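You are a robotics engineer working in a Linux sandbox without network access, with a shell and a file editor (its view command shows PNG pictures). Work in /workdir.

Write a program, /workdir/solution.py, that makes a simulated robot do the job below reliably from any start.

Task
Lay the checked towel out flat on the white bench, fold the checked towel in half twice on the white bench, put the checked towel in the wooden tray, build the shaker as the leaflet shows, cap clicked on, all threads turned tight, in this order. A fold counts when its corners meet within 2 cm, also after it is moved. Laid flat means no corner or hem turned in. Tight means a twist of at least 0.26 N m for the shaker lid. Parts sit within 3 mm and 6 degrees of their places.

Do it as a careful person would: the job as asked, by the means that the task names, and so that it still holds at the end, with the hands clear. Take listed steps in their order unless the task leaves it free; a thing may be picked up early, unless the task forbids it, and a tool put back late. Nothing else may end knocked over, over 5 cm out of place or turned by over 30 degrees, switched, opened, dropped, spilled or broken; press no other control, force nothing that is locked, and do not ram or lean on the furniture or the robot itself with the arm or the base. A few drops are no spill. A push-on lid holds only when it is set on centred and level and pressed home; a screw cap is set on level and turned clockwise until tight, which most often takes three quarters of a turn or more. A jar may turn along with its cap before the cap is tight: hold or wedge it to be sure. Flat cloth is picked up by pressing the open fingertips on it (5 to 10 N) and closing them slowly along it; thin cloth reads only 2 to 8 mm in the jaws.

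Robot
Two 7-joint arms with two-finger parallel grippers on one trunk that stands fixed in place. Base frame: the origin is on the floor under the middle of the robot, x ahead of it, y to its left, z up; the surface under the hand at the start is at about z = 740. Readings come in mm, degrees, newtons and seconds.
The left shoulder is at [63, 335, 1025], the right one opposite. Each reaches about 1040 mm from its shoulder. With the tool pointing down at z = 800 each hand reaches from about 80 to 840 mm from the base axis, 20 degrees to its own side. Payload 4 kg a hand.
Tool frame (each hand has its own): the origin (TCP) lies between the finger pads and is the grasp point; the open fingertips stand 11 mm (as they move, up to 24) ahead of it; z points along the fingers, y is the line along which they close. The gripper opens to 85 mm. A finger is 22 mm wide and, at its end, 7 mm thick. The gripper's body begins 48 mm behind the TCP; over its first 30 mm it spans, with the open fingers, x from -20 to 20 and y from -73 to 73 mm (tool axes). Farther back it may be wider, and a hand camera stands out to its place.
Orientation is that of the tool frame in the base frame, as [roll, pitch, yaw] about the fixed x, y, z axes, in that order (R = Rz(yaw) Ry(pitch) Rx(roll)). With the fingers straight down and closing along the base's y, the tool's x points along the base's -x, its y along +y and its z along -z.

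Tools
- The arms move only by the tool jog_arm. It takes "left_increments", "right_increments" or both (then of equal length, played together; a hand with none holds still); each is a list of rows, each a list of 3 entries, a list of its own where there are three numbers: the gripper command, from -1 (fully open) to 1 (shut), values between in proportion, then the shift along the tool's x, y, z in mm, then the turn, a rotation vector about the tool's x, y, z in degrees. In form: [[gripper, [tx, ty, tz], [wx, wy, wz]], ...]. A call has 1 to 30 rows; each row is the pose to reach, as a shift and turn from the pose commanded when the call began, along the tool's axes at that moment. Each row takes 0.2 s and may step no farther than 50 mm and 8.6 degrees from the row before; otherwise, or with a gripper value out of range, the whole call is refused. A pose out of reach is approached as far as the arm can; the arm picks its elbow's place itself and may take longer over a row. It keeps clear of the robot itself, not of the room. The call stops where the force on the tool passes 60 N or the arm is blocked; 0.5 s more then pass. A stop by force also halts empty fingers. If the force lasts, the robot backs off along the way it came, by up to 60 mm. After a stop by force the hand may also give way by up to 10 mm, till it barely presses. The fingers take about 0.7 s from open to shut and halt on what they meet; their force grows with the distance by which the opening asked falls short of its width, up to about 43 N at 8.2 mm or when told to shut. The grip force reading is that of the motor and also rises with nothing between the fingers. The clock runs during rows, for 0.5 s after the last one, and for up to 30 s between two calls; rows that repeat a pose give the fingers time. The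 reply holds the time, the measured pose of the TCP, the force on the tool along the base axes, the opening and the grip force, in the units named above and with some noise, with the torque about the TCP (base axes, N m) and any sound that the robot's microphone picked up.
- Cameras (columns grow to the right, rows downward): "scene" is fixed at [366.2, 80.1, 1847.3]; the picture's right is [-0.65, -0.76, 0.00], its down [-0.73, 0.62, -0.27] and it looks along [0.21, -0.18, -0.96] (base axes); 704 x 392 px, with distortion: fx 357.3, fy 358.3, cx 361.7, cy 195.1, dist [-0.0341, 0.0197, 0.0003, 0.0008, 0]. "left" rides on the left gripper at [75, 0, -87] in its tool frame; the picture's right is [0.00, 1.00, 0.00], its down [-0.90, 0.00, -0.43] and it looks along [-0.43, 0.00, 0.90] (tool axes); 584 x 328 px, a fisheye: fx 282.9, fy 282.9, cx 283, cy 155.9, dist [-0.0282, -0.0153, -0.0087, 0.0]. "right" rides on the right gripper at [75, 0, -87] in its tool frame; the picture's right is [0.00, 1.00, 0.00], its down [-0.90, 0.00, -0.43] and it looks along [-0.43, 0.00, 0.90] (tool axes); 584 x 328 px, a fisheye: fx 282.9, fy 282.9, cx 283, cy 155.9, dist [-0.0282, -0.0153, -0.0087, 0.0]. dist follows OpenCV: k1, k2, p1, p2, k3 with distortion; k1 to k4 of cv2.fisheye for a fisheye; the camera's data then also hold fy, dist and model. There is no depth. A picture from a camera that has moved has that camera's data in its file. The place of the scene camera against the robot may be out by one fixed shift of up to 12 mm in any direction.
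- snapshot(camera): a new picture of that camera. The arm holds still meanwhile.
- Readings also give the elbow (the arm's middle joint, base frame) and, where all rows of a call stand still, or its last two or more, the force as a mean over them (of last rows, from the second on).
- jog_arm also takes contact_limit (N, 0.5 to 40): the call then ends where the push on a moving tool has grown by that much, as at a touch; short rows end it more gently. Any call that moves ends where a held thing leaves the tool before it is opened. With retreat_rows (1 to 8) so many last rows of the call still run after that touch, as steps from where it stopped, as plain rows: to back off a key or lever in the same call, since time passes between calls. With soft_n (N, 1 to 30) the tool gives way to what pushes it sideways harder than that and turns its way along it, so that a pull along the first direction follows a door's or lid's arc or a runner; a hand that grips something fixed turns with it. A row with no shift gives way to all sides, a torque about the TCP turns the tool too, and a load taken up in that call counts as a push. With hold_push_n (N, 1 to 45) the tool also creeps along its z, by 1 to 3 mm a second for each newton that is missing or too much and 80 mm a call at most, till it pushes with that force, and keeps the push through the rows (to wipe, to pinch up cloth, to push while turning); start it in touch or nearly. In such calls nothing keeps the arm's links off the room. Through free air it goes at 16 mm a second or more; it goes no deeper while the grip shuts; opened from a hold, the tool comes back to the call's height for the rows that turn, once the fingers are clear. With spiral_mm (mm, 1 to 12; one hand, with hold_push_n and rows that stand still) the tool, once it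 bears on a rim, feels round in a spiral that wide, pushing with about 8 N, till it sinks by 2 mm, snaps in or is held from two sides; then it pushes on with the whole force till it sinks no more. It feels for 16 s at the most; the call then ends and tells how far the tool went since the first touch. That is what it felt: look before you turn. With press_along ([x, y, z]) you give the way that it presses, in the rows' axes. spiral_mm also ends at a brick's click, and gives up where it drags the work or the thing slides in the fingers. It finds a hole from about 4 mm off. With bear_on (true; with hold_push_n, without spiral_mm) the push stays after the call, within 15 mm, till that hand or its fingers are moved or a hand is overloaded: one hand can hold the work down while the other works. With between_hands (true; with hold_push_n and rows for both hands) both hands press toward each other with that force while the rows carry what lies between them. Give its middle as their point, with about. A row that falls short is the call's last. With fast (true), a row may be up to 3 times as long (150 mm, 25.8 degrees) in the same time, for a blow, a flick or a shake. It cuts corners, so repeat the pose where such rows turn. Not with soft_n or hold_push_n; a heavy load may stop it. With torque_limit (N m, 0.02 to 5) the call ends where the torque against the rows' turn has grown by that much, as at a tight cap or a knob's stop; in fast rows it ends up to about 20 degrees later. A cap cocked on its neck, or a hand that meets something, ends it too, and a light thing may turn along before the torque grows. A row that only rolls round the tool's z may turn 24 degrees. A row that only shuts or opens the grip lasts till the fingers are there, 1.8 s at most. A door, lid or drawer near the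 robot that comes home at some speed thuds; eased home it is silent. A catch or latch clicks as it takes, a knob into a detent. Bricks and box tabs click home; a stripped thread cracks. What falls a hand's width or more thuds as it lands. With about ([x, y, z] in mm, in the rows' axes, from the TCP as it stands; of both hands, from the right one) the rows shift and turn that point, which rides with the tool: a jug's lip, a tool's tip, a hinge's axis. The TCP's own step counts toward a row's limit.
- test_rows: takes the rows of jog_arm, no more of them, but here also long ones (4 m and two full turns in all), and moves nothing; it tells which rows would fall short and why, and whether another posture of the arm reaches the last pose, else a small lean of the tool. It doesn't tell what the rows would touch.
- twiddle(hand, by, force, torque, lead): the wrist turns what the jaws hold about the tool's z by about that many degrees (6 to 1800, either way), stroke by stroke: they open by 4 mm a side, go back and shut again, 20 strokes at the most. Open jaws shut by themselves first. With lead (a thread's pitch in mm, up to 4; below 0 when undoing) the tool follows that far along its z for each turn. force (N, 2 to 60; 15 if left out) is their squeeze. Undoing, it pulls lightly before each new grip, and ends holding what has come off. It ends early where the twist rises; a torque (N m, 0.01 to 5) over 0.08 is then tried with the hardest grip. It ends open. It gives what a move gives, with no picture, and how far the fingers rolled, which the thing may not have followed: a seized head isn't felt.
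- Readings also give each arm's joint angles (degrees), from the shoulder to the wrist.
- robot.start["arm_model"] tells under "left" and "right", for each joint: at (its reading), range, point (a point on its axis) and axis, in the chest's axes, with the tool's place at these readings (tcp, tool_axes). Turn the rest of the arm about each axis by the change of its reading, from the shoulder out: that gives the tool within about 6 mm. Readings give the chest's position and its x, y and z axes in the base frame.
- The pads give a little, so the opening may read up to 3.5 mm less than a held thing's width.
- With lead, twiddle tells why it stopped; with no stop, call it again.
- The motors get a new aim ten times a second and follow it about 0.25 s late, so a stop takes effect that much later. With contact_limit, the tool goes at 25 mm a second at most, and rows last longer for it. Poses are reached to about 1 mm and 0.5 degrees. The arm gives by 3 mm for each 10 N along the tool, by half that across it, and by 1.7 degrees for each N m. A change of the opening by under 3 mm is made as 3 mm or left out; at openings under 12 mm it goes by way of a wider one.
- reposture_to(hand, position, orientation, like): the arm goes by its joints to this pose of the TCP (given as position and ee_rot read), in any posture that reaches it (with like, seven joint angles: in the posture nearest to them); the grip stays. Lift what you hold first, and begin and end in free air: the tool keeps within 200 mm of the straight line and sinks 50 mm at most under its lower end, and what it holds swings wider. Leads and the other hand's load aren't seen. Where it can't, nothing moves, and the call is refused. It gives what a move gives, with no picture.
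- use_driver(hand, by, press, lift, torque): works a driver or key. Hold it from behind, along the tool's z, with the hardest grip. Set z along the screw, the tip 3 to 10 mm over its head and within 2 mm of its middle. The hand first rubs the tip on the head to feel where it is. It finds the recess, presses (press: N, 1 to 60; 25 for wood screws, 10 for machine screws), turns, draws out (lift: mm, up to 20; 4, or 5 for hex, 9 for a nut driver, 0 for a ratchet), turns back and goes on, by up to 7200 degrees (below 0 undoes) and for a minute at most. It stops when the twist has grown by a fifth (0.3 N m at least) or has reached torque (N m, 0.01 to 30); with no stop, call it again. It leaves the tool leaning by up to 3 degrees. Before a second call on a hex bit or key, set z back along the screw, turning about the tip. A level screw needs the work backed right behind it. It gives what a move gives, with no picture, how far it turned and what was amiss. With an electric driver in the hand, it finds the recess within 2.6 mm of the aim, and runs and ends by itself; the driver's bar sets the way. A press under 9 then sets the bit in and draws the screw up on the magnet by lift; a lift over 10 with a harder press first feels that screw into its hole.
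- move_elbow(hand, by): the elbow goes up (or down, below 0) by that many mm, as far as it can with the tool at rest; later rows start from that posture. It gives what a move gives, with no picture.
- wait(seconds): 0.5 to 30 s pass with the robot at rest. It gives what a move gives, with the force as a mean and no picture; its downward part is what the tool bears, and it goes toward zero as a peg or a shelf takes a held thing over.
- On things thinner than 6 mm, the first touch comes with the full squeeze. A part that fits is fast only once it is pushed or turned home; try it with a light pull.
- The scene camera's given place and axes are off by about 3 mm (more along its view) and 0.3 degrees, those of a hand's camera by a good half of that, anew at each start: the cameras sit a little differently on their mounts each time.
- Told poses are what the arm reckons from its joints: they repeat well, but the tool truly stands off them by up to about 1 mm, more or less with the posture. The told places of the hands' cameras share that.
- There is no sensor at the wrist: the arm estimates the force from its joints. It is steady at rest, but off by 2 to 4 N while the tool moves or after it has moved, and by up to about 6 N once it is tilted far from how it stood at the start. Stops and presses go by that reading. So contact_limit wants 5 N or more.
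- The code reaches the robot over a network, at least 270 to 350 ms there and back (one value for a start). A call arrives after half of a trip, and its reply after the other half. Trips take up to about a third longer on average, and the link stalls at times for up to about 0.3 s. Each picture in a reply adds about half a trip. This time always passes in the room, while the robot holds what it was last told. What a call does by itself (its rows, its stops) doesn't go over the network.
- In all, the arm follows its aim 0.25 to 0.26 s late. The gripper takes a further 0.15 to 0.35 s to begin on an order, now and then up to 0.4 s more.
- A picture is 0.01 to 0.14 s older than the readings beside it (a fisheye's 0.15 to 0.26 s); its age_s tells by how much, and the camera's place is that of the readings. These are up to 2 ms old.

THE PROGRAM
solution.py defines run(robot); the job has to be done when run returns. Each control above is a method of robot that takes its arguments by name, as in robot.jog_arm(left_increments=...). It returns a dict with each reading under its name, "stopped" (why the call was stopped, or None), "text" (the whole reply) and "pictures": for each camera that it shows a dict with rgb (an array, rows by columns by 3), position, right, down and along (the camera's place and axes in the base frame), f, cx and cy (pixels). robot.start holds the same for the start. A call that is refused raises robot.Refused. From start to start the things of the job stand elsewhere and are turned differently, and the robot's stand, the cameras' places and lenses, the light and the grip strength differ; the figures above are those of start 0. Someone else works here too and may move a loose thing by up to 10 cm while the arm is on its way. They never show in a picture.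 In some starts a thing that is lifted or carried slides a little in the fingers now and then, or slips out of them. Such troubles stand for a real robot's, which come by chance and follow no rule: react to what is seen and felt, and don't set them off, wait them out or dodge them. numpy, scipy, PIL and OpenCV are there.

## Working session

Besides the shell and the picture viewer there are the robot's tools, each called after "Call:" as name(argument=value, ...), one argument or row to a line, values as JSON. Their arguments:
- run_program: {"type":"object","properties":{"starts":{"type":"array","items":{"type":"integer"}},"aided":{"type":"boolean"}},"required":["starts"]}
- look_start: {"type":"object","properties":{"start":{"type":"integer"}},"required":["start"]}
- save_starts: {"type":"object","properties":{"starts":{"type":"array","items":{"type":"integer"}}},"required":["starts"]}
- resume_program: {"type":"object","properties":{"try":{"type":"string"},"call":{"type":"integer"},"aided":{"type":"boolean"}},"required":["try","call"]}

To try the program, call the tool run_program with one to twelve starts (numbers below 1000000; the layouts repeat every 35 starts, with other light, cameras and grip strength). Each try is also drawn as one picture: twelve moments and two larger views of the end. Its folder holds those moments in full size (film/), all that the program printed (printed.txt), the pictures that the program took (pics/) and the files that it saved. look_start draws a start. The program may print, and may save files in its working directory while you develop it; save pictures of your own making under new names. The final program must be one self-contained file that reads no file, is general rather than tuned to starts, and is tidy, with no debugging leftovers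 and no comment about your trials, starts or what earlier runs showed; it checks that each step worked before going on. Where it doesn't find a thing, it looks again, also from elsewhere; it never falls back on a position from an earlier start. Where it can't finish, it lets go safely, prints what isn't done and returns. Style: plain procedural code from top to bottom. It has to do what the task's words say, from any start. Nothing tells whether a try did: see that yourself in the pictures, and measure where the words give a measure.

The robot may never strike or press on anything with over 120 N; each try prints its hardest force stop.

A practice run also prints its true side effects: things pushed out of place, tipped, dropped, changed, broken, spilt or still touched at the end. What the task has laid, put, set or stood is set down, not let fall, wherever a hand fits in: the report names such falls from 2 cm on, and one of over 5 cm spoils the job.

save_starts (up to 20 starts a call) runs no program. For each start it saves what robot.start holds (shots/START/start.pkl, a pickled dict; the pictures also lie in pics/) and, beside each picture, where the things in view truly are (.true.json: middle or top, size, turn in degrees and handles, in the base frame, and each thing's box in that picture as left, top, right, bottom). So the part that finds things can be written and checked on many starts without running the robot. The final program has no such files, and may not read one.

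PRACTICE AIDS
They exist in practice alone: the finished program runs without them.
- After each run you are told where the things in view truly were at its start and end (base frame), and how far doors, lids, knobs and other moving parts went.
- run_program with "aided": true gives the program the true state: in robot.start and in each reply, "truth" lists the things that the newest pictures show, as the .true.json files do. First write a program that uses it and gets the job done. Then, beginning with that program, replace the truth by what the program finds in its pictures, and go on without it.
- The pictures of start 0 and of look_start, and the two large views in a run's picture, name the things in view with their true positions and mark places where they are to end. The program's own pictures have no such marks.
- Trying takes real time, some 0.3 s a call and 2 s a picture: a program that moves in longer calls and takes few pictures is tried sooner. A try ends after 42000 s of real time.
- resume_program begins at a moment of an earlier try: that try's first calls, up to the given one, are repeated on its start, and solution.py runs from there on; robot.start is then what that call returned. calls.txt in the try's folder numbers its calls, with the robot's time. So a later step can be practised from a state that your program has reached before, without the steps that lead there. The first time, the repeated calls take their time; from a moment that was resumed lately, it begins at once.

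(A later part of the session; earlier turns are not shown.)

```bash
cd /workdir; cat src/a_motion.py src/b_eyes.py
```

```text
"""Lays the towel flat, folds it twice, puts it in the tray and builds the shaker. Units: mm, degrees, newtons."""
import math
import re

import cv2
import numpy as np
from scipy.optimize import least_squares, minimize
from scipy.spatial.transform import Rotation

TOP = 740.0
UP = np.array([0.0, 0.0, 1.0])
HANDS = ("left", "right")
SHOULDER = {"left": np.array([63.0, 335.0, 1025.0]), "right": np.array([63.0, -335.0, 1025.0])}
UPRIGHT = (0, 0, 0)

now = {}    # the robot, its last reply, what it has heard, and the opening last asked of each hand
aim = {}    # the yaw and tilt with which each hand carries the cloth
scene = {}  # what the cameras have found


class Trouble(Exception):
    """A step has not worked."""


# ---------------------------------------------------------------- geometry

def unit(v):
    return np.array(v, float) / np.linalg.norm(v)


def heading(angle):
    return np.array([math.cos(math.radians(angle)), math.sin(math.radians(angle)), 0.0])


def bearing(v):
    return math.degrees(math.atan2(v[1], v[0]))


def left_of(v):
    return np.array([-v[1], v[0]])


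def turn(vector):
    return Rotation.from_rotvec(np.asarray(vector, float), degrees=True).as_matrix()


def turn_vector(r):
    return Rotation.from_matrix(r).as_rotvec(degrees=True)


def down(yaw):
    """Fingers straight down, with the hand's camera on the side that yaw points to."""
    return turn(UP * yaw) @ np.diag([1.0, -1.0, -1.0])


def yaw_across(direction, near):
    """The yaw nearest to near at which the fingers close along this direction."""
    return (bearing(direction) - near) % 180 - 90 + near


def tip_reach(opening):
    """How far the fingertips stand ahead of the TCP."""
    return math.sqrt(57 ** 2 - (opening / 2 - 5.5) ** 2) - 33


def wrist_span(hand, p, r):
    return np.linalg.norm(p - 309.5 * r[:, 2] - SHOULDER[hand])


def lean(hand, p, yaw, tilt=UPRIGHT, nearest=290):
    """Fingers down and tilted as asked, leant further where the wrist would be too far from the shoulder or too near."""
    axis, r, angle = heading(bearing(p - SHOULDER[hand]) - 90), turn(tilt) @ down(yaw), 0.0
    while wrist_span(hand, p, turn(axis * angle) @ r) > 720 and angle < 75:
        angle += 0.5
    while wrist_span(hand, p, turn(axis * angle) @ r) < nearest and angle > -45:
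        angle -= 0.5
    return turn(axis * angle) @ r


def by_tips(hand, tips, yaw, tilt=UPRIGHT, opening=0):
    """The pose that has the point between the fingertips at tips."""
    r = lean(hand, tips + 24 * UP, yaw, tilt)
    return tips - tip_reach(opening) * r[:, 2], r, opening


def by_finger(point, r, opening, side):
    """The pose that has the tip of one finger at this point; the other lies to this side along the tool's y."""
    return point - r[:, 2] * tip_reach(opening) + side * r[:, 1] * opening / 2, r, opening


def level_tilt(hand, tips, yaw):
    """The least tilt with which the hand reaches this place while its two fingertips stay level."""
    tilts = [heading(yaw + 90) * angle for angle in sorted(range(-15, 16), key=abs)]
    return next((tilt for tilt in tilts if wrist_span(hand, tips + 24 * UP, turn(tilt) @ down(yaw)) < 719), UPRIGHT)


def rolled(hand, tips, roll, least_pitch=0):
    """Fingers closing sideways and pointing to the left by roll."""
    for pitch in np.arange(least_pitch, 30.5, 0.5):
        tilt = turn([roll, 0, 0]) @ turn([0, pitch, 0])
        r = tilt @ down(0)
        if wrist_span(hand, tips - 24 * r[:, 2], r) >= 262:
            break
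    return lean(hand, tips + 24 * UP, 0, turn_vector(tilt), 240)


def line(p0, r0, p, r, opening, step=45, count=1):
    """The poses along a straight way, in at least count rows."""
    w = turn_vector(r @ r0.T)
    count = max(count, math.ceil(np.linalg.norm(p - p0) / step), math.ceil(np.linalg.norm(w) / 7.5))
    return [(p0 + (p - p0) * k / count, turn(w * k / count) @ r0, opening) for k in range(1, count + 1)]


def jaws_first(path):
    """The fingers follow an order later than the arm does, so they get theirs two rows early."""
    return [(p, r, later[2]) for (p, r, _), later in zip(path, path[2:] + path[-1:] * 2)]


def tool_pose(hand, angles):
    model = now["robot"].start["arm_model"][hand]
    r, p = np.eye(3), np.array(now["robot"].start["chest position"], float)
    for axis, point, at, angle in zip(model["axis"], model["point"], model["at"], angles):
        step = turn(unit(axis) * (angle - at))
        p, r = p + r @ (point - step @ point), r @ step
    return r @ model["tcp"] + p, r @ np.array(model["tool_axes"]).T


def upright_posture(hand, p, r):
    """Joint angles for this pose with the elbow up."""
    model = now["robot"].start["arm_model"][hand]
    limits = np.array(model["range"])

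    def miss(angles):
        position, orientation = tool_pose(hand, angles)
        return np.r_[position - p, 5 * turn_vector(orientation @ r.T), 0.05 * angles[2]]
    best = None
    for roll in (0, 110, -110):
        first = [bearing(p - SHOULDER[hand]) * model["axis"][0][2], 25, 0, 85, 0, 70, roll]
        fit = least_squares(miss, first, bounds=(limits[:, 0] + 3, limits[:, 1] - 3), max_nfev=40)
        if best is None or fit.cost < best.cost - 0.1:
            best = fit
        if best.cost < 0.05:
            break
    return best.x


# ---------------------------------------------------------------- readings and motion

def pos(hand):
    return np.array(now["reply"][hand + "_position"], float)


def rot(hand):
    return Rotation.from_euler("xyz", now["reply"][hand + "_ee_rot"], degrees=True).as_matrix()


def tip(hand, opening=0):
    return pos(hand) + tip_reach(opening) * rot(hand)[:, 2]


def gap(hand):
    return now["reply"][hand + "_finger_gap"]


def here(hand, opening, shift=(0, 0, 0)):
    return pos(hand) + shift, rot(hand), opening


def call(control, **arguments):
    """Runs one of the robot's controls, and gives the reason why it stopped, or an empty text."""
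    now["reply"] = reply = getattr(now["robot"], control)(**arguments)
    log_reply(control, arguments, reply)  #dev
    now["heard"] += "".join(re.findall(r"heard:.*", reply["text"]))
    stopped = reply["stopped"] or ""
    if "blocked" in stopped or "passed its limit" in stopped:
        raise Trouble("an arm met something on its way")
    return stopped


def rows_to(hand, path):
    p0, r0 = pos(hand), rot(hand)
    return [[float(np.clip(1 - opening / 42.5, -1, 1)), (r0.T @ (p - p0)).tolist(), turn_vector(r0.T @ r).tolist()]
            for p, r, opening in path]


def play(paths, **options):
    """Takes one hand or both through lists of (position, orientation, opening). Gives the reason for a stop."""
    fine = {hand: [here(hand, 0)] for hand in paths}
    for poses in zip(*paths.values()):
        count = max(len(line(*fine[hand][-1][:2], *pose, 48)) for hand, pose in zip(paths, poses))
        for hand, pose in zip(paths, poses):
            fine[hand] += line(*fine[hand][-1][:2], *pose, 48, count)
    stopped = call("jog_arm", **{hand + "_increments": rows_to(hand, path[1:31]) for hand, path in fine.items()}, **options)
    now.update({hand: path[:31][-1][2] for hand, path in fine.items()})
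    done = int(re.search(r"row (\d+)|$", stopped)[1] or 30)
    still_held = "left the tool" in stopped and all(gap(hand) > 0.4 for hand in paths)
    rest = {hand: path[done + 1:] for hand, path in fine.items() if path[done + 1:]}
    if stopped and not still_held:
        return stopped
    return play(rest, **options) if rest else ""


def move(hand, p, r=None, opening=None, step=45, **options):
    r, opening = rot(hand) if r is None else r, now[hand] if opening is None else opening
    return play({hand: line(pos(hand), rot(hand), np.array(p, float), r, opening, step)}, **options)


def glide(goals):
    """Straight ways for one hand or both, ending together."""
    play({hand: [goal] for hand, goal in goals.items()})


def swing(hand, p, r):
    """Goes to a pose by the joints, and ends with the elbow up."""
    p = np.array(p, float)
    try:
        call("reposture_to", hand=hand, position=p.tolist(), like=upright_posture(hand, p, r).tolist(),
             orientation=Rotation.from_matrix(r).as_euler("xyz", degrees=True).tolist())
    except now["robot"].Refused:
        log("    >> REFUSED swing", hand, p.round())  #dev
        move(hand, p, r)


def jaws(hand, opening):
    play({hand: [here(hand, opening)]})


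def sink(hand, z, limit=6):
    """Goes gently down to this height. Tells whether it touched something on the way."""
    return "changed by" in move(hand, np.r_[pos(hand)[:2], z], step=2.5, contact_limit=limit)


def bear(paths, newtons, **options):
    """Presses with this force over and above what the hands read in free air."""
    idle = np.mean([now["reply"][hand + "_force"][2] for hand in paths])
    return play(paths, hold_push_n=float(np.clip(newtons + idle, max(4, newtons - 3), min(45, newtons + 8))), **options)


def downward(hand):
    return (-rot(hand)[2]).tolist()


# ---------------------------------------------------------------- pictures

PITCH = 39.0  # of the towel's checks


def bent(pic, angle):
    """Distance from the picture's centre, in focal lengths, of a ray at this angle to the camera's axis."""
    k = pic["dist"]
    return angle * (1 + k[0] * angle ** 2 + k[1] * angle ** 4 + k[2] * angle ** 6 + k[3] * angle ** 8)


def project(pic, points):
    d = np.asarray(points, float) - pic["position"]
    x, y, z = d @ np.array(pic["right"]), d @ np.array(pic["down"]), d @ np.array(pic["along"])
    r = np.hypot(x, y) + 1e-9
    scale = bent(pic, np.minimum(np.arctan2(r, z), 1.3)) / r
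    return np.stack([pic["cx"] + pic["f"] * scale * x, pic["cy"] + pic["fy"] * scale * y], -1)


def prepared(pic, opening):
    """A hand camera's picture with the bench scaled to white, and with the pixels that the fingers leave free."""
    rgb = pic["rgb"].astype(np.float32)
    middle = rgb[:190, 70:-70].reshape(-1, 3)
    low, high = np.percentile(middle.min(1), (55, 92))
    white = np.median(middle[(middle.min(1) >= low) & (middle.min(1) <= high)], 0)
    y, x = np.indices(rgb.shape[:2])
    x, y = (x - pic["cx"]) / pic["f"], (y - pic["cy"]) / pic["fy"]
    angles = np.linspace(0, 1.3, 100)
    angle = np.interp(np.hypot(x, y), bent(pic, angles), angles)
    z = np.hypot(x, y) / np.tan(angle + 1e-9) + 1e-9
    back = np.maximum(0.90 * y + 0.43 * z, 1e-6)
    ahead = 64 * (0.90 * z - 0.43 * y) / back - 87
    aside = abs(x) / back
    finger = (86 * aside > opening / 2 - 4) & ((64 * aside < opening / 2 + 14) | (ahead < -14))
    hidden = (ahead < -38) | (ahead < tip_reach(opening) + 3) & finger
    return dict(pic, rgb=rgb / white, free=~hidden & (angle < 0.98))


def snap(hand):
    reply = now["robot"].snapshot(camera=hand)
    log_snap(hand, reply)  #dev
    return prepared(reply["pictures"][hand], gap(hand))


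def sample(pic, points, image=None):
    """The picture's values at a grid of points; nan where it does not show them."""
    uv = project(pic, points).astype(np.float32)
    image = (pic["rgb"] if image is None else image).astype(np.float32)
    image[~pic["free"]] = math.nan
    return cv2.remap(image, uv[..., 0], uv[..., 1], cv2.INTER_LINEAR, borderValue=(math.nan,) * 3)


def grid(centre, half, z, step):
    a = np.arange(-half, half + step / 2, step)
    x, y = np.meshgrid(centre[0] + a, centre[1] + a, indexing="ij")
    return np.stack([x, y, np.full_like(x, z)], -1)


def disc(mm, step=2.0):
    n = int(mm / step) | 1
    return cv2.getStructuringElement(cv2.MORPH_ELLIPSE, (n, n))


def ramp(v, low, high):
    return np.clip((v - low) / (high - low), 0, 1).astype(np.float32)


def hue(pic, name):
    """How much each pixel has the colour of a thing, from 0 to 1."""
    rgb = cv2.GaussianBlur(pic["rgb"], (0, 0), 0.7)
    r, g, b = np.moveaxis(rgb / (rgb.sum(-1, keepdims=True) + 0.15), -1, 0)
    if name == "cap":
        return ramp(g - b, 0.06, 0.2) * ramp(g - r, 0.0, 0.04)
    if name == "ring":
        return cv2.morphologyEx(ramp(r - b, 0.08, 0.3) * ramp(r - g, 0.04, 0.14), cv2.MORPH_TOPHAT, disc(44))
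    if name == "lid":
        return ramp(b - r, 0.08, 0.2) * ramp(b - g, 0.04, 0.1)
    if name == "bottle":
        return ramp(np.minimum(g, b) - r, 0.02, 0.06) * ramp(g - b, -0.07, -0.04)
    if name == "tray":
        return ramp(r - b, 0.08, 0.16) * ramp(g - b, 0.0, 0.03)
    plain = 1 - ramp(np.ptp(rgb, axis=-1) / (rgb.mean(-1) + 0.1), 0.25, 0.45)
    if name == "strainer":
        return np.log(rgb.mean(-1) + 0.1) * plain
    grey = np.log(rgb.mean(-1) + 0.1)
    return np.minimum(abs(grey - cv2.medianBlur(grey, 5)) + abs(grey - cv2.GaussianBlur(grey, (0, 0), 2)) / 2, 0.15) * cv2.erode(plain, disc(14)) / 0.15


def band(inner, outer, step, reach):
    r = np.linalg.norm(grid((0, 0), reach, 0, step), axis=-1)
    k = ramp(r, inner - step / 2, inner + step / 2) ** (inner > 0) * (1 - ramp(r, outer - step / 2, outer + step / 2))
    return k / k.sum()


LOOKS = {"ball": (19, (9, 18), (23, 28), 0.2), "strainer": (22, (20, 25), (8, 17), 0.45), "ring": (6, (26, 30), (14, 23), 0.3),
         "lid": (14, (0, 29), (33, 39), 0.5), "cap": (10, (0, 13), (16, 21), 0.5)}


def spot(pic, name, centre, half, foot=TOP + 4, allowed=None):
    """The best match of a small part in a picture: its place and how clear it is (1 is the least that counts)."""
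    height, inside, outside, least = LOOKS[name]
    points = grid(centre, half + 42, foot + height, 1.5)
    like = sample(pic, points, hue(pic, name))
    seen = np.isfinite(like).astype(np.float32)
    plus, minus = band(*inside, 1.5, 42), band(*outside, 1.5, 42)
    mean = lambda image, kernel: cv2.filter2D(image, -1, kernel, borderType=cv2.BORDER_CONSTANT)
    like = np.nan_to_num(like)
    score = mean(like, plus) / (mean(seen, plus) + 1e-6) - mean(like, minus) / (mean(seen, minus) + 1e-6)
    good = (mean(seen, plus) > 0.9) & (mean(seen, minus) > 0.7) & (np.linalg.norm(points[..., :2] - centre[:2], axis=-1) < half)
    if allowed:
        good &= allowed(points)
    score = np.where(good, score, 0)
    i, j = np.unravel_index(score.argmax(), score.shape)
    near = np.linalg.norm(points - points[i, j], axis=-1) < 7
    weight = np.maximum(score[near] - 0.85 * score[i, j], 0) + 1e-9
    return weight @ points[near][:, :2] / weight.sum(), score[i, j] / least


def loop_heading(pic, centre, z):
    """The direction in which the ring's loop stands out."""
    turns = np.arange(0, 360, 5)
    like = sample(pic, np.array([[np.r_[centre, z] + r * heading(a) for r in range(36, 56, 2)] for a in turns]), hue(pic, "ring"))
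    return bearing(np.nansum(like, 1) @ np.array([heading(a) for a in turns]))


def bottle_axis(tilt, az):
    return heading(az) * math.sin(math.radians(tilt)) + UP * math.cos(math.radians(tilt))


def bottle_middle(x, y, tilt):
    return np.array([x, y, TOP + 2 + 75 * math.cos(math.radians(tilt)) + 29 * math.sin(math.radians(tilt))])


def bottle_misfit(views, x, y, tilt, az):
    """How badly the outline of a bottle in this pose matches the teal in the pictures: -1 is a perfect match."""
    axis, side = bottle_axis(tilt, az), heading(az + 90)
    angles = np.linspace(0, 2 * math.pi, 24, endpoint=False)[:, None]
    circle = np.cos(angles) * side + np.sin(angles) * np.cross(axis, side)
    shell = bottle_middle(x, y, tilt) + np.vstack([r * circle + along * axis for along, r in ((-75, 29), (50, 29), (75, 26.5))])
    gain = total = 0
    for pic, like in views:
        outline = np.zeros(like.shape, np.uint8)
        cv2.fillConvexPoly(outline, cv2.convexHull(np.int32(project(pic, shell) * 16)), 255, cv2.LINE_AA, 4)
        outline = outline * pic["free"] / np.float32(255)
        gain += np.sum(outline * (2 * like - 1))
        total += like.sum()
    return -gain / max(total, 1)


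def bottle_pose(pics, centre, half, allowed):
    """Fits a cylinder to the teal: its middle, its tilt and the heading of its mouth."""
    points = grid(centre, half, TOP + 30, 3.0)
    views, blobs = [], []
    for pic in pics:
        like = hue(pic, "bottle") * pic["free"]
        blob = cv2.morphologyEx(np.uint8(like > 0.5), cv2.MORPH_CLOSE, disc(30))
        count, labels = cv2.connectedComponents(cv2.morphologyEx(blob, cv2.MORPH_OPEN, disc(30)))
        found = [(sample(pic, points, labels == k) > 0.5) & allowed(points) for k in range(1, count)]
        if found and max(map(np.sum, found)) > 150:
            k = np.argmax(list(map(np.sum, found)))
            contours = cv2.findContours(np.uint8(labels == k + 1), cv2.RETR_EXTERNAL, cv2.CHAIN_APPROX_SIMPLE)[0]
            body = cv2.drawContours(np.zeros_like(blob), contours, -1, 1, -1)
            views.append((pic, np.maximum(like * cv2.dilate(body, disc(14)), cv2.erode(body, disc(10)))))
            blobs.append((pic["position"][:2], points[found[k]][:, :2]))
    if not views:
        return None
    eye, blob = max(blobs, key=lambda b: len(b[1]))
    c = blob.mean(0)
    az = bearing(np.linalg.svd(blob - c, full_matrices=False)[2][0])

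    def fit(pose, start, steps):
        f = minimize(lambda v: bottle_misfit(views, *pose(v)), start, method="Nelder-Mead",
                     options=dict(initial_simplex=np.vstack([start, start + np.diag(steps)]), xatol=0.3, fatol=1e-3, maxfev=170))
        return f.fun, pose(f.x)
    fits = [fit(lambda v: (*v, 0, 0), c + (eye - c) * 0.2, (12, 12))]
    if fits[0][0] > -0.88:
        fits += [fit(lambda v: (*v[:2], np.clip(v[2], 50, 90), v[3]), np.r_[c, 80, a], (15, 15, -20, 12)) for a in (az, az + 180)]
    misfit, (x, y, tilt, az) = min(fits)
    middle = bottle_middle(x, y, tilt)
    if tilt > 78:
        ends = np.array([[middle + 20 * UP + heading(az) * way * k for k in range(52, 66)] for way in (1, -1)])
        shade = np.nanmean([np.nanmean(sample(pic, ends), (1, 2)) for pic, _ in views], 0)
        tilt, az = 90, az + 180 * (shade[0] < shade[1])
    return (middle, tilt, (az + 180) % 360 - 180) if misfit < -0.5 else None


def dark_checks(pic, z):
    """Where the dark squares of the towel's pattern lie."""
    points = grid(np.array(pic["position"]) + 60 * np.array(pic["along"]), 330, z, 2.0)
    grey = sample(pic, points).mean(-1)
    seen = np.isfinite(grey)
    grey = cv2.GaussianBlur(np.where(seen, grey, 0.9), (0, 0), 1.3)
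    lows = (grey <= cv2.erode(grey, np.ones((9, 9)))) & (cv2.erode(np.uint8(seen), np.ones((7, 7))) > 0)
    lows[:12] = lows[-12:] = lows[:, :12] = lows[:, -12:] = False
    angles = np.arange(24) * math.pi / 12
    found = []
    for i, j in np.argwhere(lows):
        ring = grey[np.round(i + 8 * np.cos(angles)).astype(int), np.round(j + 8 * np.sin(angles)).astype(int)]
        if grey[i, j] < 0.52 * np.median(ring) and np.percentile(ring, 20) > 1.45 * grey[i, j]:
            weight = np.maximum(0.6 * grey[i, j] + 0.4 * np.percentile(ring, 20) - grey[i - 4:i + 5, j - 4:j + 5], 0)
            found.append(np.tensordot(weight, points[i - 4:i + 5, j - 4:j + 5, :2]) / weight.sum())
    return found


def lattice(pics, z):
    """The largest patch of dark squares in rows and columns: {(row, column): place}, rows counted from the far one, columns from the right."""
    dots = []
    for pic in pics:
        for p in dark_checks(pic, z):
            twin = [k for k, q in enumerate(dots) if np.linalg.norm(p - q) < 14]
            if twin:
                dots[twin[0]] = (dots[twin[0]] + p) / 2
            else:
                dots.append(p)
    dots = np.array(dots).reshape(-1, 2)
    best, tried = {}, set()
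    for seed in range(len(dots)):
        d = dots - dots[seed]
        d = d[abs(np.linalg.norm(d, axis=1) - PITCH) < 5]
        if seed in tried or len(d) != 4:
            continue
        axes = np.array([d[d[:, 0].argmax()], d[d[:, 1].argmax()]])
        if abs(np.linalg.det(axes)) < 0.85 * PITCH ** 2 or axes[0, 0] < 0.85 * PITCH:
            continue
        cells, used, todo = {(0, 0): dots[seed]}, {seed}, [(0, 0)]
        for i, j in todo:
            for step in ((1, 0), (-1, 0), (0, 1), (0, -1)):
                cell = (i + step[0], j + step[1])
                miss = np.linalg.norm(dots - cells[i, j] - step @ axes, axis=1)
                k = miss.argmin()
                if cell not in cells and k not in used and miss[k] < 11:
                    cells[cell] = dots[k]
                    used.add(k)
                    todo.append(cell)
        tried |= used
        best = max(best, cells, key=len)
    if len(best) < 12:
        return {}
    index = np.array(list(best))
    right = max(range(index[:, 1].min(), index[:, 1].max()), key=lambda j: ((index[:, 1] >= j) & (index[:, 1] < j + 8)).sum() + 2 * (index[:, 1] == j).sum())
    far = max((i for i in index[:, 0] if (index[:, 0] == i).sum() >= 5), default=index[:, 0].max())
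    return {(far - i, j - right): p for (i, j), p in best.items() if i <= far and 0 <= j - right < 8}


def check_at(cells, row, column):
    """The place of a square, reckoned from the nearest ones seen, and the towel's two directions there."""
    index, places = np.array(list(cells), float), np.array(list(cells.values()))
    away = abs(index - [row, column]) @ [1, 1.5]
    weight = 1 / (1 + away[:, None] ** 2 / 9)
    axes = np.linalg.lstsq(np.c_[index, np.ones(len(index))] * weight, places * weight, rcond=None)[0][:2]
    k = away.argmin()
    return places[k] + ([row, column] - index[k]) @ axes, -unit(axes[0]), unit(axes[1])


def towel_outline(pics, centre, half):
    """Points of the bench that the towel covers."""
    points = grid(centre, half, TOP + 3, 2.0)
    dots = np.array([p for pic in pics for p in dark_checks(pic, TOP + 3)]).reshape(-1, 2)
    apart = np.linalg.norm(dots[:, None] - dots, axis=-1)
    dots = dots[(abs(apart - PITCH) < 6).sum(1) >= 2]
    cover = np.zeros(points.shape[:2], np.uint8)
    for i, j in np.int32((dots - points[0, 0, :2]) / 2):
        cv2.circle(cover, (j, i), 15, 1, -1)
    count, labels, stats, _ = cv2.connectedComponentsWithStats(cover)
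    if count < 2 or stats[1:, 4].max() < 5000:
        return None
    return points[labels == 1 + stats[1:, 4].argmax()][:, :2]


def line_strength(pics, origin, angle, xs, ys):
    """For lines across the bench at these distances from origin: the share of each that shows an edge."""
    x, y = np.meshgrid(xs, ys, indexing="ij")
    points = np.r_[origin, TOP] + x[..., None] * heading(angle) + y[..., None] * heading(angle + 90)
    shares = []
    for pic in pics:
        shade = cv2.GaussianBlur(np.log(sample(pic, points) + 0.1), (3, 5), 0)
        step = abs(np.gradient(shade, axis=0)).max(-1) / (xs[1] - xs[0])
        seen = np.isfinite(step)
        shares.append((np.where(seen, np.tanh(step / 0.03), 0).sum(1), seen.sum(1)))
    return sum(s[0] for s in shares) / np.maximum(sum(s[1] for s in shares), len(ys) / 2)


def front_edge(pics, y, near, far):
    """The x of the bench's front edge, between near and far: the last clear edge that runs right across."""
    found = []
    for pic in pics:
        xs = np.arange(near, far, 1.0)
        share = line_strength([pic], (0, y), 0, xs, np.arange(-130, 131, 3.0))
        if share.max() > 0.6:
            k = np.flatnonzero(share > 0.85 * share.max())[-1]
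            weight = np.maximum(share - 0.7 * share.max(), 0) * (abs(xs - xs[k]) < 9)
            found.append(weight @ xs / weight.sum())
    return np.mean(found) if found and np.ptp(found) < 12 else None


def leaflet_foot(pics, y, near, far):
    """The first long edge behind the work: a function that gives its x at any y."""
    xs = np.arange(near, far, 2.0)
    turns = np.arange(-24, 25, 1.5)
    share = np.array([line_strength(pics, (0, y) + heading(0)[:2] * near, a, xs - near, np.arange(-150, 151, 5.0)) for a in turns])
    if share.max() < 0.33:
        return lambda at: far + 0 * at
    best = share.max(1).argmax()
    x = xs[np.flatnonzero(share[best] > 0.5 * share.max())[0]]
    a = math.radians(turns[best])
    return lambda at: near + (x - near) / math.cos(a) - math.tan(a) * (at - y)


def tray_pose(pics, centre, edge):
    """The middle of the tray and the heading of its long side."""
    points = grid(centre, 360, TOP + 20, 4.0)
    likes = np.array([sample(pic, points, hue(pic, "tray")) for pic in pics])
    seen = np.isfinite(likes) & (points[..., 0] > edge + 15)
    like = np.where(seen, 2 * likes - 1, 0).sum(0) / np.maximum(seen.sum(0), 1)
    plate = grid((0, 0), 200, 0, 4.0)
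    best = (0,)
    for angle in np.arange(-45, 45, 1.5):
        out = np.maximum(abs(plate @ heading(angle)) - 145, abs(plate @ heading(angle + 90)) - 110)
        kernel = np.clip(-out / 2, -1, 1) * (out < 16) * np.where(out < -16, 0.3, 1)
        score = cv2.filter2D(np.float32(like), -1, np.float32(kernel / abs(kernel).sum()), borderType=cv2.BORDER_CONSTANT)
        i, j = np.unravel_index(score.argmax(), score.shape)
        best = max(best, (score[i, j], angle, i, j))
    return (points[best[2:]][:2], best[1]) if best[0] > 0.3 else None


def hem_reach(pics, cells):
    """How far the stripes run on beyond the far row of squares, column by column."""
    reach = []
    for column in range(8):
        p, u, w = check_at(cells, 0, column)
        points = np.array([[np.r_[p + u * k + w * s, TOP + 3] for s in range(-16, 17, 2)] for k in range(10, 46, 2)])
        pic = max(pics, key=lambda q: (np.isfinite(sample(q, points)).sum(), -np.linalg.norm(q["position"][:2] - p)))
        grey = sample(pic, points).mean(-1)
        sides = grey[:, -3:].mean(1) if column < 7 else grey[:, :3].mean(1)
        ended = grey[:, 5:12].min(1) > 0.8 * np.minimum(sides, grey[:, :3].mean(1))
        reach.append(8 + 2 * np.argmax(np.r_[ended, True]))
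    return np.array(reach)


def end_check(pic, guess, along, across, slack=6):
    """The square near guess that lies farthest along and across."""
    dots = [p for p in dark_checks(pic, TOP + 4) if np.linalg.norm(p - guess) < 125]
    paired = [p for p in dots if np.linalg.norm(p - guess) < 75
              and any(abs(np.linalg.norm(p - q) - PITCH) < slack and (p - q) @ along > 30 for q in dots)]
    return max(paired, key=lambda p: p @ (along + across), default=None)


def stripes_end(pic, start, along, outward):
    """How far outward from a line along the towel's side its first cross stripe ends; 0 where that does not show."""
    offsets = np.arange(-18, 22.0)
    points = np.array([[np.r_[start + along * k + outward * s, TOP + 3] for s in offsets] for k in np.arange(0, 60, 1.5)])
    grey = cv2.blur(np.log(sample(pic, points).mean(-1) + 0.05), (1, 3))
    dips = np.nan_to_num(np.minimum(grey[:-14], grey[14:]) - grey[7:-7]).max(0)
    striped = np.flatnonzero((dips[:-1] > 0.16) & (dips[1:] > 0.16))
    return offsets[striped[-1] + 1] if len(striped) and striped[-1] < len(offsets) - 3 else 0


def checks_shift(pics, place, expected):
    """How far the squares about this place have moved from one picture to the other, if that is near what is expected."""
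    before, after = (np.reshape(dark_checks(pic, TOP + 9), (-1, 2)) for pic in pics)
    steps = (after[:, None] - before[np.linalg.norm(before - place, axis=1) < 90]).reshape(-1, 2)
    steps = steps[np.linalg.norm(steps - expected, axis=1) < 18]
    log("    >> shift", np.round(expected), len(steps), np.median(steps, 0).round() if len(steps) else None)  #dev
    return np.median(steps, 0) if len(steps) >= 2 else np.array(expected)
```

```bash
cd /workdir; cat src/d_shaker.py
```

```text
# ---------------------------------------------------------------- the shaker's parts

# Width in the jaws, opening to come down with, radius; over the part's foot: where the fingertips meet something, where they hold.
PARTS = {"strainer": (9.3, 24, 27, 22, 24), "ball": (39, 60, 21, 0, 5), "ring": (60, 80, 32, 0, 1.5),
         "lid": (60.5, 80, 32, 0, 5), "cap": (26.7, 48, 15, 0, 6)}
# Height of a part's foot over the bench when it has been set on, how much more means that it stands on a rim, spirals to try then.
SEATS = {"strainer": (129, 8, (5, 8)), "ring": (124.5, 14, ()), "lid": (143, 3, (5,)), "cap": (157.5, 7, (5, 8))}
RIM = 151  # height of the bottle's mouth
# Where the right hand looks over the parts: ahead of the bench's edge, to the left of the towel's middle, pitch.
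LOOKOUTS = ((160, -223, 0), (290, -263, -20), (130, -70, 0), (320, -90, -10), (90, -330, 0))

loose = {}  # the parts still to be put in, and where they were last seen
misses = {}  # how often a part would not go on


def open_bench(name):
    """A test for the points where this part may lie."""
    taken = [(loose["strainer"], 35)] if name == "ball" and loose.get("strainer") is not None else []
    if scene.get("held"):
        taken += [(scene["work"] + [0, y], radius) for y, radius in ((0, 45), (70, 80), (150, 90))]
    taken += [(p, 22) for p in scene["outline"][::60]]
    rim = tray_rim(-50, 600)

    def test(points):
        x, y = points[..., 0], points[..., 1]
        far = np.maximum(scene["foot"](y) + 10, scene["edge"] + 410) if name in PARTS else scene["edge"] + 450
        good = (x > scene["edge"] - 5) & (x < far) & (y < rim - 10)
        for (a, b), radius in taken:
            good &= (x - a) ** 2 + (y - b) ** 2 > radius ** 2
        return good
    return test


def note_parts(pics):
    centre = np.array([scene["edge"] + 215, scene["middle"][1] - 170])
    for name in loose:
        test = open_bench(name)
        place, score = max((spot(pic, name, centre, 330, allowed=test) for pic in pics), key=lambda found: found[1])
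        loose[name] = place if score >= 1 else None
        log("    >> seen", name, place.round(), round(float(score), 1))  #dev
    if not scene.get("held"):
        scene["bottle"] = bottle_pose(pics, centre, 330, open_bench("bottle"))
        log("    >> seen bottle", scene["bottle"])  #dev


def fly(p, yaw=0, tilt=UPRIGHT):
    """Takes the empty right hand to a place, over the top of everything."""
    r = lean("right", p, yaw, tilt)
    if np.linalg.norm((p - pos("right"))[:2]) > 130 or np.linalg.norm(turn_vector(r @ rot("right").T)) > 25:
        if pos("right")[2] < TOP + 215:
            move("right", np.r_[pos("right")[:2], TOP + 230])
        above = np.r_[p[:2], max(p[2], TOP + 230)]
        swing("right", above, lean("right", above, yaw, tilt))
    move("right", p, r, 85)


def survey(wanted=None):
    """Looks over the parts from two places, and from more as long as the wanted one is not seen."""
    pics = []
    for x, y, pitch in LOOKOUTS:
        fly(np.array([scene["edge"] + x, scene["middle"][1] + y, TOP + 270]), 0, (0, pitch, 0))
        mark("survey")  #dev
        pics.append(snap("right"))
        if len(pics) >= 2:
            note_parts(pics)
            if wanted is None or dict(loose, bottle=scene["bottle"])[wanted] is not None:
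                return pics
    raise Trouble(f"the {wanted} was not found")


def locate(name):
    """Looks at a part from right above it, and gives that picture."""
    for _ in range(6):
        if loose[name] is None:
            survey(name)
        guess = loose[name]
        if scene.get("held") and np.linalg.norm(guess - scene["work"]) < 110:
            step_aside(guess)
        fly(np.r_[guess, TOP + 190])
        mark("close " + name)  #dev
        pic = snap("right")
        place, score = spot(pic, name, guess, 110, allowed=open_bench(name))
        log("    >> close", name, (place - scene["bias"]).round(1), round(float(score), 1))  #dev
        loose[name] = place - scene["bias"] if score >= 1 else None
        if score >= 1 and np.linalg.norm(place - guess) < 25:
            return pic
    raise Trouble(f"the {name} was not found")


def obstacles(*but):
    """What stands about on the bench, as (place, radius, top)."""
    things = [(place, PARTS[name][2] + 22 * (name == "ring"), TOP + 48) for name, place in loose.items() if place is not None and name not in but]
    if scene["bottle"] and "bottle" not in but:
        middle, tilt, _ = scene["bottle"]
        things.append((middle[:2], 34 if tilt < 20 else 80, TOP + 174))
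    return things


def lowest(place, r, drop, things):
    """The lowest height at which the right hand, with a load that reaches down by drop, clears everything here."""
    outline = ((place, 48, -drop), (place, 78, 30), (place + 75 * r[:2, 0], 38, 55))
    return max([TOP + 20 + drop] + [top + 10 - under for centre, radius, top in things for p, reach, under in outline
                                    if np.linalg.norm(p - centre) < radius + reach])


def free_yaw(centre, opening, things, tried):
    """The least turn of the hand, away from those tried, at which its fingers, and beside the bottle its body, have room."""
    def room(yaw):
        ahead, across = heading(yaw)[:2], heading(yaw + 90)[:2]
        fingers = [(centre + side * across * (opening / 2 + s), 12) for side in (1, -1) for s in (0, 12)]
        body = [(centre + side * across * 55, 22) for side in (1, -1)] + [(centre + 75 * ahead, 35)]
        return min([6] + [np.linalg.norm(p - place) - radius - reach for place, radius, top in things
                          for p, reach in fingers + body * (top > TOP + 60)])
    return max(range(-90, 91, 10), key=lambda yaw: room(yaw) - abs(yaw) / 30 - sum(9 * heading(yaw - t)[0] ** 16 for t in tried))


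def grasp(name):
    """Feels for the surface beside a part and takes the part. Gives the TCP's place as seen from the middle of its foot."""
    width, opening, _, met, held = PARTS[name]
    tried = []
    for _ in range(6):
        pic, centre, things = locate(name), loose[name], obstacles(name, "ring" if name == "ball" else None)
        loop = [(centre + 44 * heading(loop_heading(pic, centre, TOP + 12))[:2], 24, TOP)] if name == "ring" else []
        yaw = free_yaw(centre, opening, things + loop, tried)
        r = lean("right", np.r_[centre, TOP + 70], yaw)
        place, reach = centre - 10 * r[:2, 2], tip_reach(opening)
        if abs(yaw) > 25:
            swing("right", np.r_[place, TOP + 200], r)
        move("right", np.r_[place, max(TOP + 58 + reach, lowest(place, r, reach, things))], r, opening)
        touched = sink("right", TOP - 7 + met + reach)
        level = pos("right")[2] - reach - met
        log("    >> touch", name, yaw, touched, round(level, 1))  #dev
        if touched and level < TOP + (19 if name == "ball" else 12):
            play({"right": [(np.r_[place, level + held + tip_reach(width)], r, opening)] * 2})
            jaws("right", 0)
            log("    >> got", name, gap("right"))  #dev
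            if holds(name):
                return pos("right") - np.r_[centre, level]
            jaws("right", opening)
        else:
            tried.append(yaw)
        move("right", np.r_[place, TOP + 190])
    raise Trouble(f"the {name} could not be picked up")


def holds(name):
    width, slack = (60, 6) if name == "bottle" else (PARTS[name][0], 9 if name == "ball" else 4.5)
    return abs(gap("right") - width) < slack


def bring(name, grip, place):
    """Carries a part low over the bench to above this place. Tells whether it is still in the fingers."""
    start, r, things = pos("right")[:2], rot("right"), obstacles(name)
    stops = np.linspace(start, place + grip[:2], 2 + int(np.linalg.norm(place + grip[:2] - start) / 28))
    heights = [lowest(p, r, grip[2], things) for p in stops]
    way = [np.r_[p, max(heights[max(k - 1, 0):k + 2])] for k, p in enumerate(stops)] + [np.r_[stops[-1], heights[-1]]] * 2
    way[0][2] = max(way[0][2], pos("right")[2])
    play({"right": [(p, r, 0) for p in way]})
    if holds(name):
        return True
    log("    >> SLIPPED", name)  #dev
    if name in loose:
        loose[name] = pos("right")[:2] if pos("right")[2] - grip[2] < TOP + 70 else None
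    rise()
    return False


def rise(z=TOP + 230):
    move("right", np.r_[pos("right")[:2], max(z, pos("right")[2])], step=30)


def set_down(name, grip, place):
    if bring(name, grip, place):
        sink("right", TOP - 8 + grip[2])
        jaws("right", PARTS[name][1])
        loose[name] = place
        rise(TOP + 190)


def free_place(pics, near):
    """An even, empty place among the parts."""
    points = grid((scene["edge"] + 200, scene["middle"][1] - 265), 190, TOP + 4, 2.0)
    steps = [np.hypot(*np.gradient(cv2.GaussianBlur(np.log(sample(pic, points).mean(-1) + 0.1), (7, 7), 0))) for pic in pics]
    seen = np.isfinite(steps)
    even = seen.any(0) & (np.where(seen, steps, 0).sum(0) < 0.05 * seen.sum(0))
    room = np.minimum(2 * cv2.distanceTransform(np.uint8(even), cv2.DIST_L2, 3), 30)
    for place, radius, _ in obstacles():
        room += np.minimum(np.linalg.norm(points[..., :2] - place, axis=-1) - radius - 50, 0)
    inside = (abs(points[..., 0] - scene["edge"] - 250) < 125) & (abs(points[..., 1] - points[..., 1].mean()) < 55)
    score = np.where(inside, room - np.linalg.norm(points[..., :2] - near, axis=-1) / 60, -999)
    return points[np.unravel_index(score.argmax(), score.shape)][:2]


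def make_room(pics):
    """Moves the parts that lie where the towel is to be spread. Tells whether the hand went over to them."""
    def in_the_way():
        return [name for name, place in loose.items() if place is not None and place[1] > scene["middle"][1] - WIDE / 2 - 28]
    note_parts(pics)
    if not in_the_way():
        return False
    move("left", pos("left") + [0, 100, 0])
    pics = survey()
    for _ in range(4):
        for name in in_the_way():
            place = free_place(pics, loose[name])
            log("    >> clear", name, place)  #dev
            set_down(name, grasp(name), place)
    rise()
    return True


# ---------------------------------------------------------------- the bottle

def locate_bottle():
    for _ in range(6):
        if scene["bottle"] is None:
            survey("bottle")
        guess = scene["bottle"][0][:2]
        fly(np.r_[guess, TOP + 250])
        mark("close bottle")  #dev
        scene["bottle"] = bottle_pose([snap("right")], guess, 180, open_bench("bottle"))
        log("    >> close bottle", scene["bottle"])  #dev
        if scene["bottle"] and np.linalg.norm(scene["bottle"][0][:2] - guess) < 30:
            return scene["bottle"]
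    raise Trouble("the bottle was not found")


def raise_bottle(middle, tilt, az):
    """Stands a toppled bottle up. Where the hand can't get at it for that, it lays it nearer, with its mouth ahead."""
    p, yaw = middle + 12 * bottle_axis(tilt, az), float(np.clip(az, -160, 170))
    for pitch in np.arange(tilt - (58 if abs(az) < 60 else 90), -41, -1):
        r = turn(UP * yaw) @ turn([0, pitch, 0]) @ down(0)
        if wrist_span("right", p, r) < 716:
            break
    slant, (x, y) = tilt - pitch, scene["work"]
    swing("right", p - 70 * r[:, 2] + 70 * UP, r)
    move("right", p - 70 * r[:, 2], r, 85)
    move("right", p - 2 * r[:, 2], step=15, contact_limit=12)
    jaws("right", 0)
    if slant < 76:
        place, height, r = np.array([max(x + 60, 560), y]), 87, turn(UP * -10) @ turn([0, -slant, 0]) @ down(0)
    else:
        place, height, r = np.array([min(x, 520), y - 20]), 31, turn([0, 90 - slant, 0]) @ down(0)
    log("    >> raise", slant, pitch, yaw, gap("right"))  #dev
    if holds("bottle"):
        move("right", p + [-25, 0, 90], step=20)
    if holds("bottle"):
        swing("right", np.r_[place, TOP + 160], r)
    if holds("bottle"):
        move("right", np.r_[place, TOP + height + 16], step=20)
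        sink("right", TOP + height - 12)
    scene["bottle"] = (pos("right"), 0, 0)
    jaws("right", 85)
    move("right", pos("right") - 60 * rot("right")[:, 2] + 10 * UP, step=20)
    rise(TOP + 260)


def shift_bottle(centre):
    """Carries the standing bottle to the work place. Tells whether it got there."""
    r = lean("right", np.r_[centre, TOP + 185], 0)
    move("right", np.r_[centre, TOP + 185], r)
    if not move("right", np.r_[centre, TOP + 118], step=15, contact_limit=10):
        jaws("right", 0)
    there = holds("bottle") and bring("bottle", np.array([0, 0, 118]), scene["work"]) and sink("right", TOP + 100)
    scene["bottle"] = (pos("right"), 0, 0)
    jaws("right", 85)
    rise(TOP + 250)
    return there


def hold_bottle():
    """The left hand takes the bottle from the side. Tells whether it has it."""
    r = turn(heading(-175) * 60) @ down(95)
    p = np.r_[scene["work"] - 6 * heading(-85)[:2], TOP + 63]
    swing("left", np.r_[scene["work"] + [0, 190], TOP + 190], r)
    move("left", p - 80 * r[:, 2], r, 85)
    move("left", p, step=15)
    jaws("left", 0)
    scene["held"] = abs(gap("left") - 59) < 6
    if not scene["held"]:
        release_bottle()
    return scene["held"]


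def step_aside(place):
    """The left hand carries the bottle away from a part that has come to lie beside it."""
    x, y = scene["work"]
    choices = np.clip([place[0] - 135, place[0] + 135], max(scene["edge"] + 70, 380), min(scene["edge"] + 340, 670))
    shift = max(choices, key=lambda to: min(abs(to - place[0]), 120) + 30 * ((to - place[0]) * (x - place[0]) > 0)) - x
    log("    >> step aside", shift)  #dev
    rise()
    play({"left": [here("left", 0, (shift * s, 0, z)) for s, z in ((0, 6), (0.25, 8), (0.5, 8), (0.75, 8), (1, 8), (1, 4), (1, 0), (1, 0))]})
    scene["work"] = np.array([x + shift, y])
    scene["bottle"] = (np.r_[scene["work"], TOP + 75], 0, 0)


def release_bottle():
    jaws("left", 85)
    move("left", pos("left") - 110 * rot("left")[:, 2])
    move("left", pos("left") + [0, 90, 70])


def stand_bottle():
    scene.update(outline=np.empty((0, 2)), bottle=None)
    scene["work"] = np.array([min(scene["edge"] + 250, 580), min(scene["middle"][1] - 3, tray_rim(100, 400) - 170)])
    clear = np.r_[scene["work"] + [0, 380], TOP + 260]
    move("left", clear, lean("left", clear, -90), 85)
    placed = False
    for attempt in range(10):
        middle, tilt, az = locate_bottle()
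        if tilt > 20:
            raise_bottle(middle, tilt, az)
            placed = False
        elif not placed or (abs(middle[:2] - scene["work"] - [2, 1]) > [8, 4 + attempt / 2]).any():
            placed = shift_bottle(middle[:2])
        elif hold_bottle():
            scene["bottle"] = (np.r_[scene["work"], TOP + 75], 0, 0)
            return
    raise Trouble("the bottle could not be stood up and held")


# ---------------------------------------------------------------- building the shaker

def side_place():
    """A clear place beside the bottle."""
    x, y = scene["work"] + [110, -95]
    return np.array([min(x, scene["foot"](y) - 65), y])


def hook_on(grip, aside):
    """Dips one side of the ring or lid down beside the neck, draws that side against the neck and levels it there."""
    r = rot("right")

    def pose(offset, z, tilt):
        slant = turn([0, tilt, 0]) @ turn(UP * -bearing(r[:, 0]))
        return np.r_[scene["work"] + [offset, aside], TOP + RIM + z] + slant @ grip, slant @ r, 0
    dip = [(4, z, 12) for z in (20, 20, 12, 6, 3, 1.5, 1.5)] + [(offset, 1.5, 12) for offset in (2, 0, -1.5, -2.5, -2.5)]
    play({"right": [pose(*step) for step in dip + [(-2.5, 0, 8), (-2.5, -1.5, 4), (-2.5, -3, 0), (-1, -4, 0), (0, -4, 0)]]})


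def seat(name, grip):
    """Lowers the held part on to the bottle, feeling round for its place if it bears on a rim. Tells whether it went in."""
    height, slack, spirals = SEATS[name]
    if name in ("ring", "lid"):
        hook_on(grip, (0, 1.5, -1.5, 3, -3)[misses[name] % 5])
        log("    >> hooked", now["reply"]["right_force"])  #dev
    for spiral in (*spirals, 0):
        sink("right", TOP + height + grip[2] - 6)
        log("    >> seat", name, round(pos("right")[2] - grip[2], 1), ((pos("right") - grip)[:2] - scene["work"]).round(1))  #dev
        tw("seat " + name, "right")  #dev
        if pos("right")[2] - grip[2] < TOP + height + slack:
            return holds(name)
        if spiral and holds(name):
            bear({"right": [here("right", 0)] * 3}, 10, spiral_mm=spiral, press_along=downward("right"))
    return False


def fit(name, finish):
    """Fetches a part, brings it over the bottle and finishes it there. The lid and the cap are first set level on the bench."""
    misses[name] = 0
    for _ in range(7):
        grip = grasp(name)
        if name in ("lid", "cap") and np.linalg.norm(loose[name] - side_place()) > 20:
            set_down(name, grip, side_place())
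        elif bring(name, grip, scene["work"]):
            if finish(name, grip):
                del loose[name]
                rise()
                return
            misses[name] += 1
            rise(TOP + 190 + grip[2])
            set_down(name, grip, side_place())
    raise Trouble(f"the {name} could not be put on")


def drop_in(name, grip):
    if sink("right", TOP + 147 + grip[2], 8):
        return False
    jaws("right", 52)
    return True


def set_on(name, grip):
    if not seat(name, grip):
        return False
    jaws("right", PARTS[name][1] - 8)
    return True


def twist(by, **options):
    """Turns the lid stroke by stroke. Gives how far the fingers rolled, and whether the twist rose."""
    stopped = call("twiddle", hand="right", by=by, force=20, lead=math.copysign(3.5, by), **options)
    now["right"] = gap("right")
    return abs(float(re.search(r"fingers rolled: (\S+)", now["reply"]["text"])[1])), "torque" in stopped


def screw_on(name, grip):
    if not seat(name, grip):
        return False
    total, tight = 0, False
    while not tight and total < 2000:
        rolled_by, tight = twist(1080, torque=0.42)
        total += max(rolled_by, 1 if tight else 300)
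    tw("screwed", "right")  #dev
    if tight and total > 250:
        jaws("right", 76)
        return True
    twist(-total - 180 if tight else -180)
    jaws("right", 0)
    return False


def clicked():
    return bool(re.search("snap|click", now["heard"]))


def press_cap(place):
    """Presses on the cap with the shut fingertips, by steps up to 54 N, and gives way to what pushes them aside."""
    for _ in range(2):
        move("right", np.r_[place, TOP + 220], step=15)
    jaws("right", 0)
    sink("right", TOP + 192)
    step = -6 * UP
    for _ in range(8):
        play({"right": [here("right", 0, step * s) for s in (0.35, 0.7, 1, 1, 1)]})
        step = (0.12, 0.12, 0.28) * (now["reply"]["right_force"] - 54 * UP)
        if clicked():
            break
    tw("pressed again", "right")  #dev
    move("right", pos("right") + 40 * UP, step=5)


def click_on(name, grip):
    now["heard"] = ""
    if not seat(name, grip):
        return False
    place = (pos("right") - grip)[:2]
    bear({"right": [here("right", 0)] * 10}, 45, press_along=downward("right"))
    tw("pressed", "right")  #dev
    jaws("right", 40)
    for _ in range(3):
        if not clicked():
            press_cap(place)
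    if not clicked():
        raise Trouble("the cap was not heard to click")
    return True


def true_up_camera():
    """The strainer in the bottle's mouth is at a known place: where the camera sees it tells the camera's own error."""
    fly(np.r_[scene["work"], TOP + 300])
    mark("bias")  #dev
    place, score = spot(snap("right"), "strainer", scene["work"], 15, TOP + SEATS["strainer"][0])
    log("    >> bias", (place - scene["work"]).round(1), round(float(score), 1))  #dev
    if score >= 1 and np.linalg.norm(place - scene["work"]) < 6:
        scene["bias"] = place - scene["work"]


def build_shaker():
    stand_bottle()
    fit("ball", drop_in)
    fit("strainer", set_on)
    true_up_camera()
    fit("ring", set_on)
    fit("lid", screw_on)
    fit("cap", click_on)
    release_bottle()
    tw("end", "right")  #dev


# ---------------------------------------------------------------- the job

def spread_towel():
    pics = find_scene()
    if make_room(pics) | nudge_tray() | nudge_leaflet():
        pics = look_down(scene["middle"])
        scene["foot"] = leaflet_foot(pics, scene["middle"][1], scene["edge"] + 385, scene["edge"] + 560)
        log("    >> foot", [round(scene["foot"](scene["middle"][1] + y)) for y in (-156, 156)])  #dev
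    lay_flat(pics)


def let_go_safely():
    """Lowers what the hands hold till it is borne, opens them and draws them back."""
    holding = [hand for hand in HANDS if now[hand] == 0 and gap(hand) > 0.4 and not (hand == "left" and scene.get("held"))]
    hanging = [hand for hand in holding if gap(hand) < 7 and pos(hand)[2] > TOP + 170]
    try:
        if hanging:
            ahead = max(0, scene["edge"] + 250 - min(pos(hand)[0] for hand in hanging))
            glide({hand: here(hand, 0, (ahead, 0, 0)) for hand in hanging})
        for hand in holding:
            move(hand, pos(hand) - UP * max(0, tip(hand)[2] - TOP - 15), step=5, contact_limit=8)
    except (Trouble, now["robot"].Refused):
        print("What the hands hold could not be lowered all the way.")
    for hand in reversed(HANDS):
        try:
            jaws(hand, min(85, gap(hand) + 25))
            move(hand, pos(hand) - 70 * rot(hand)[:, 2] + 30 * UP, step=20)
        except (Trouble, now["robot"].Refused):
            print(f"The {hand} hand could not be drawn back.")


def run(robot):
    for memory in (now, aim, scene, loose):
        memory.clear()
    now.update(robot=robot, reply=robot.start, heard="", left=85, right=85)
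    scene.update(bias=np.zeros(2))
    loose.update(dict.fromkeys(PARTS))
    steps = [("laying the towel flat", spread_towel), ("the first fold", fold_across), ("the second fold", fold_along),
             ("putting the towel in the tray", put_in_tray), ("building the shaker", build_shaker)]
    return dev_run(steps)  #dev
    for k, (_, step) in enumerate(steps):
        try:
            step()
        except (Trouble, robot.Refused) as trouble:
            let_go_safely()
            print(f"Stopped: {trouble}. Not done: {', '.join(name for name, _ in steps[k:])}.")
            return
    print("The towel lies folded in the tray and the shaker is built.")
```

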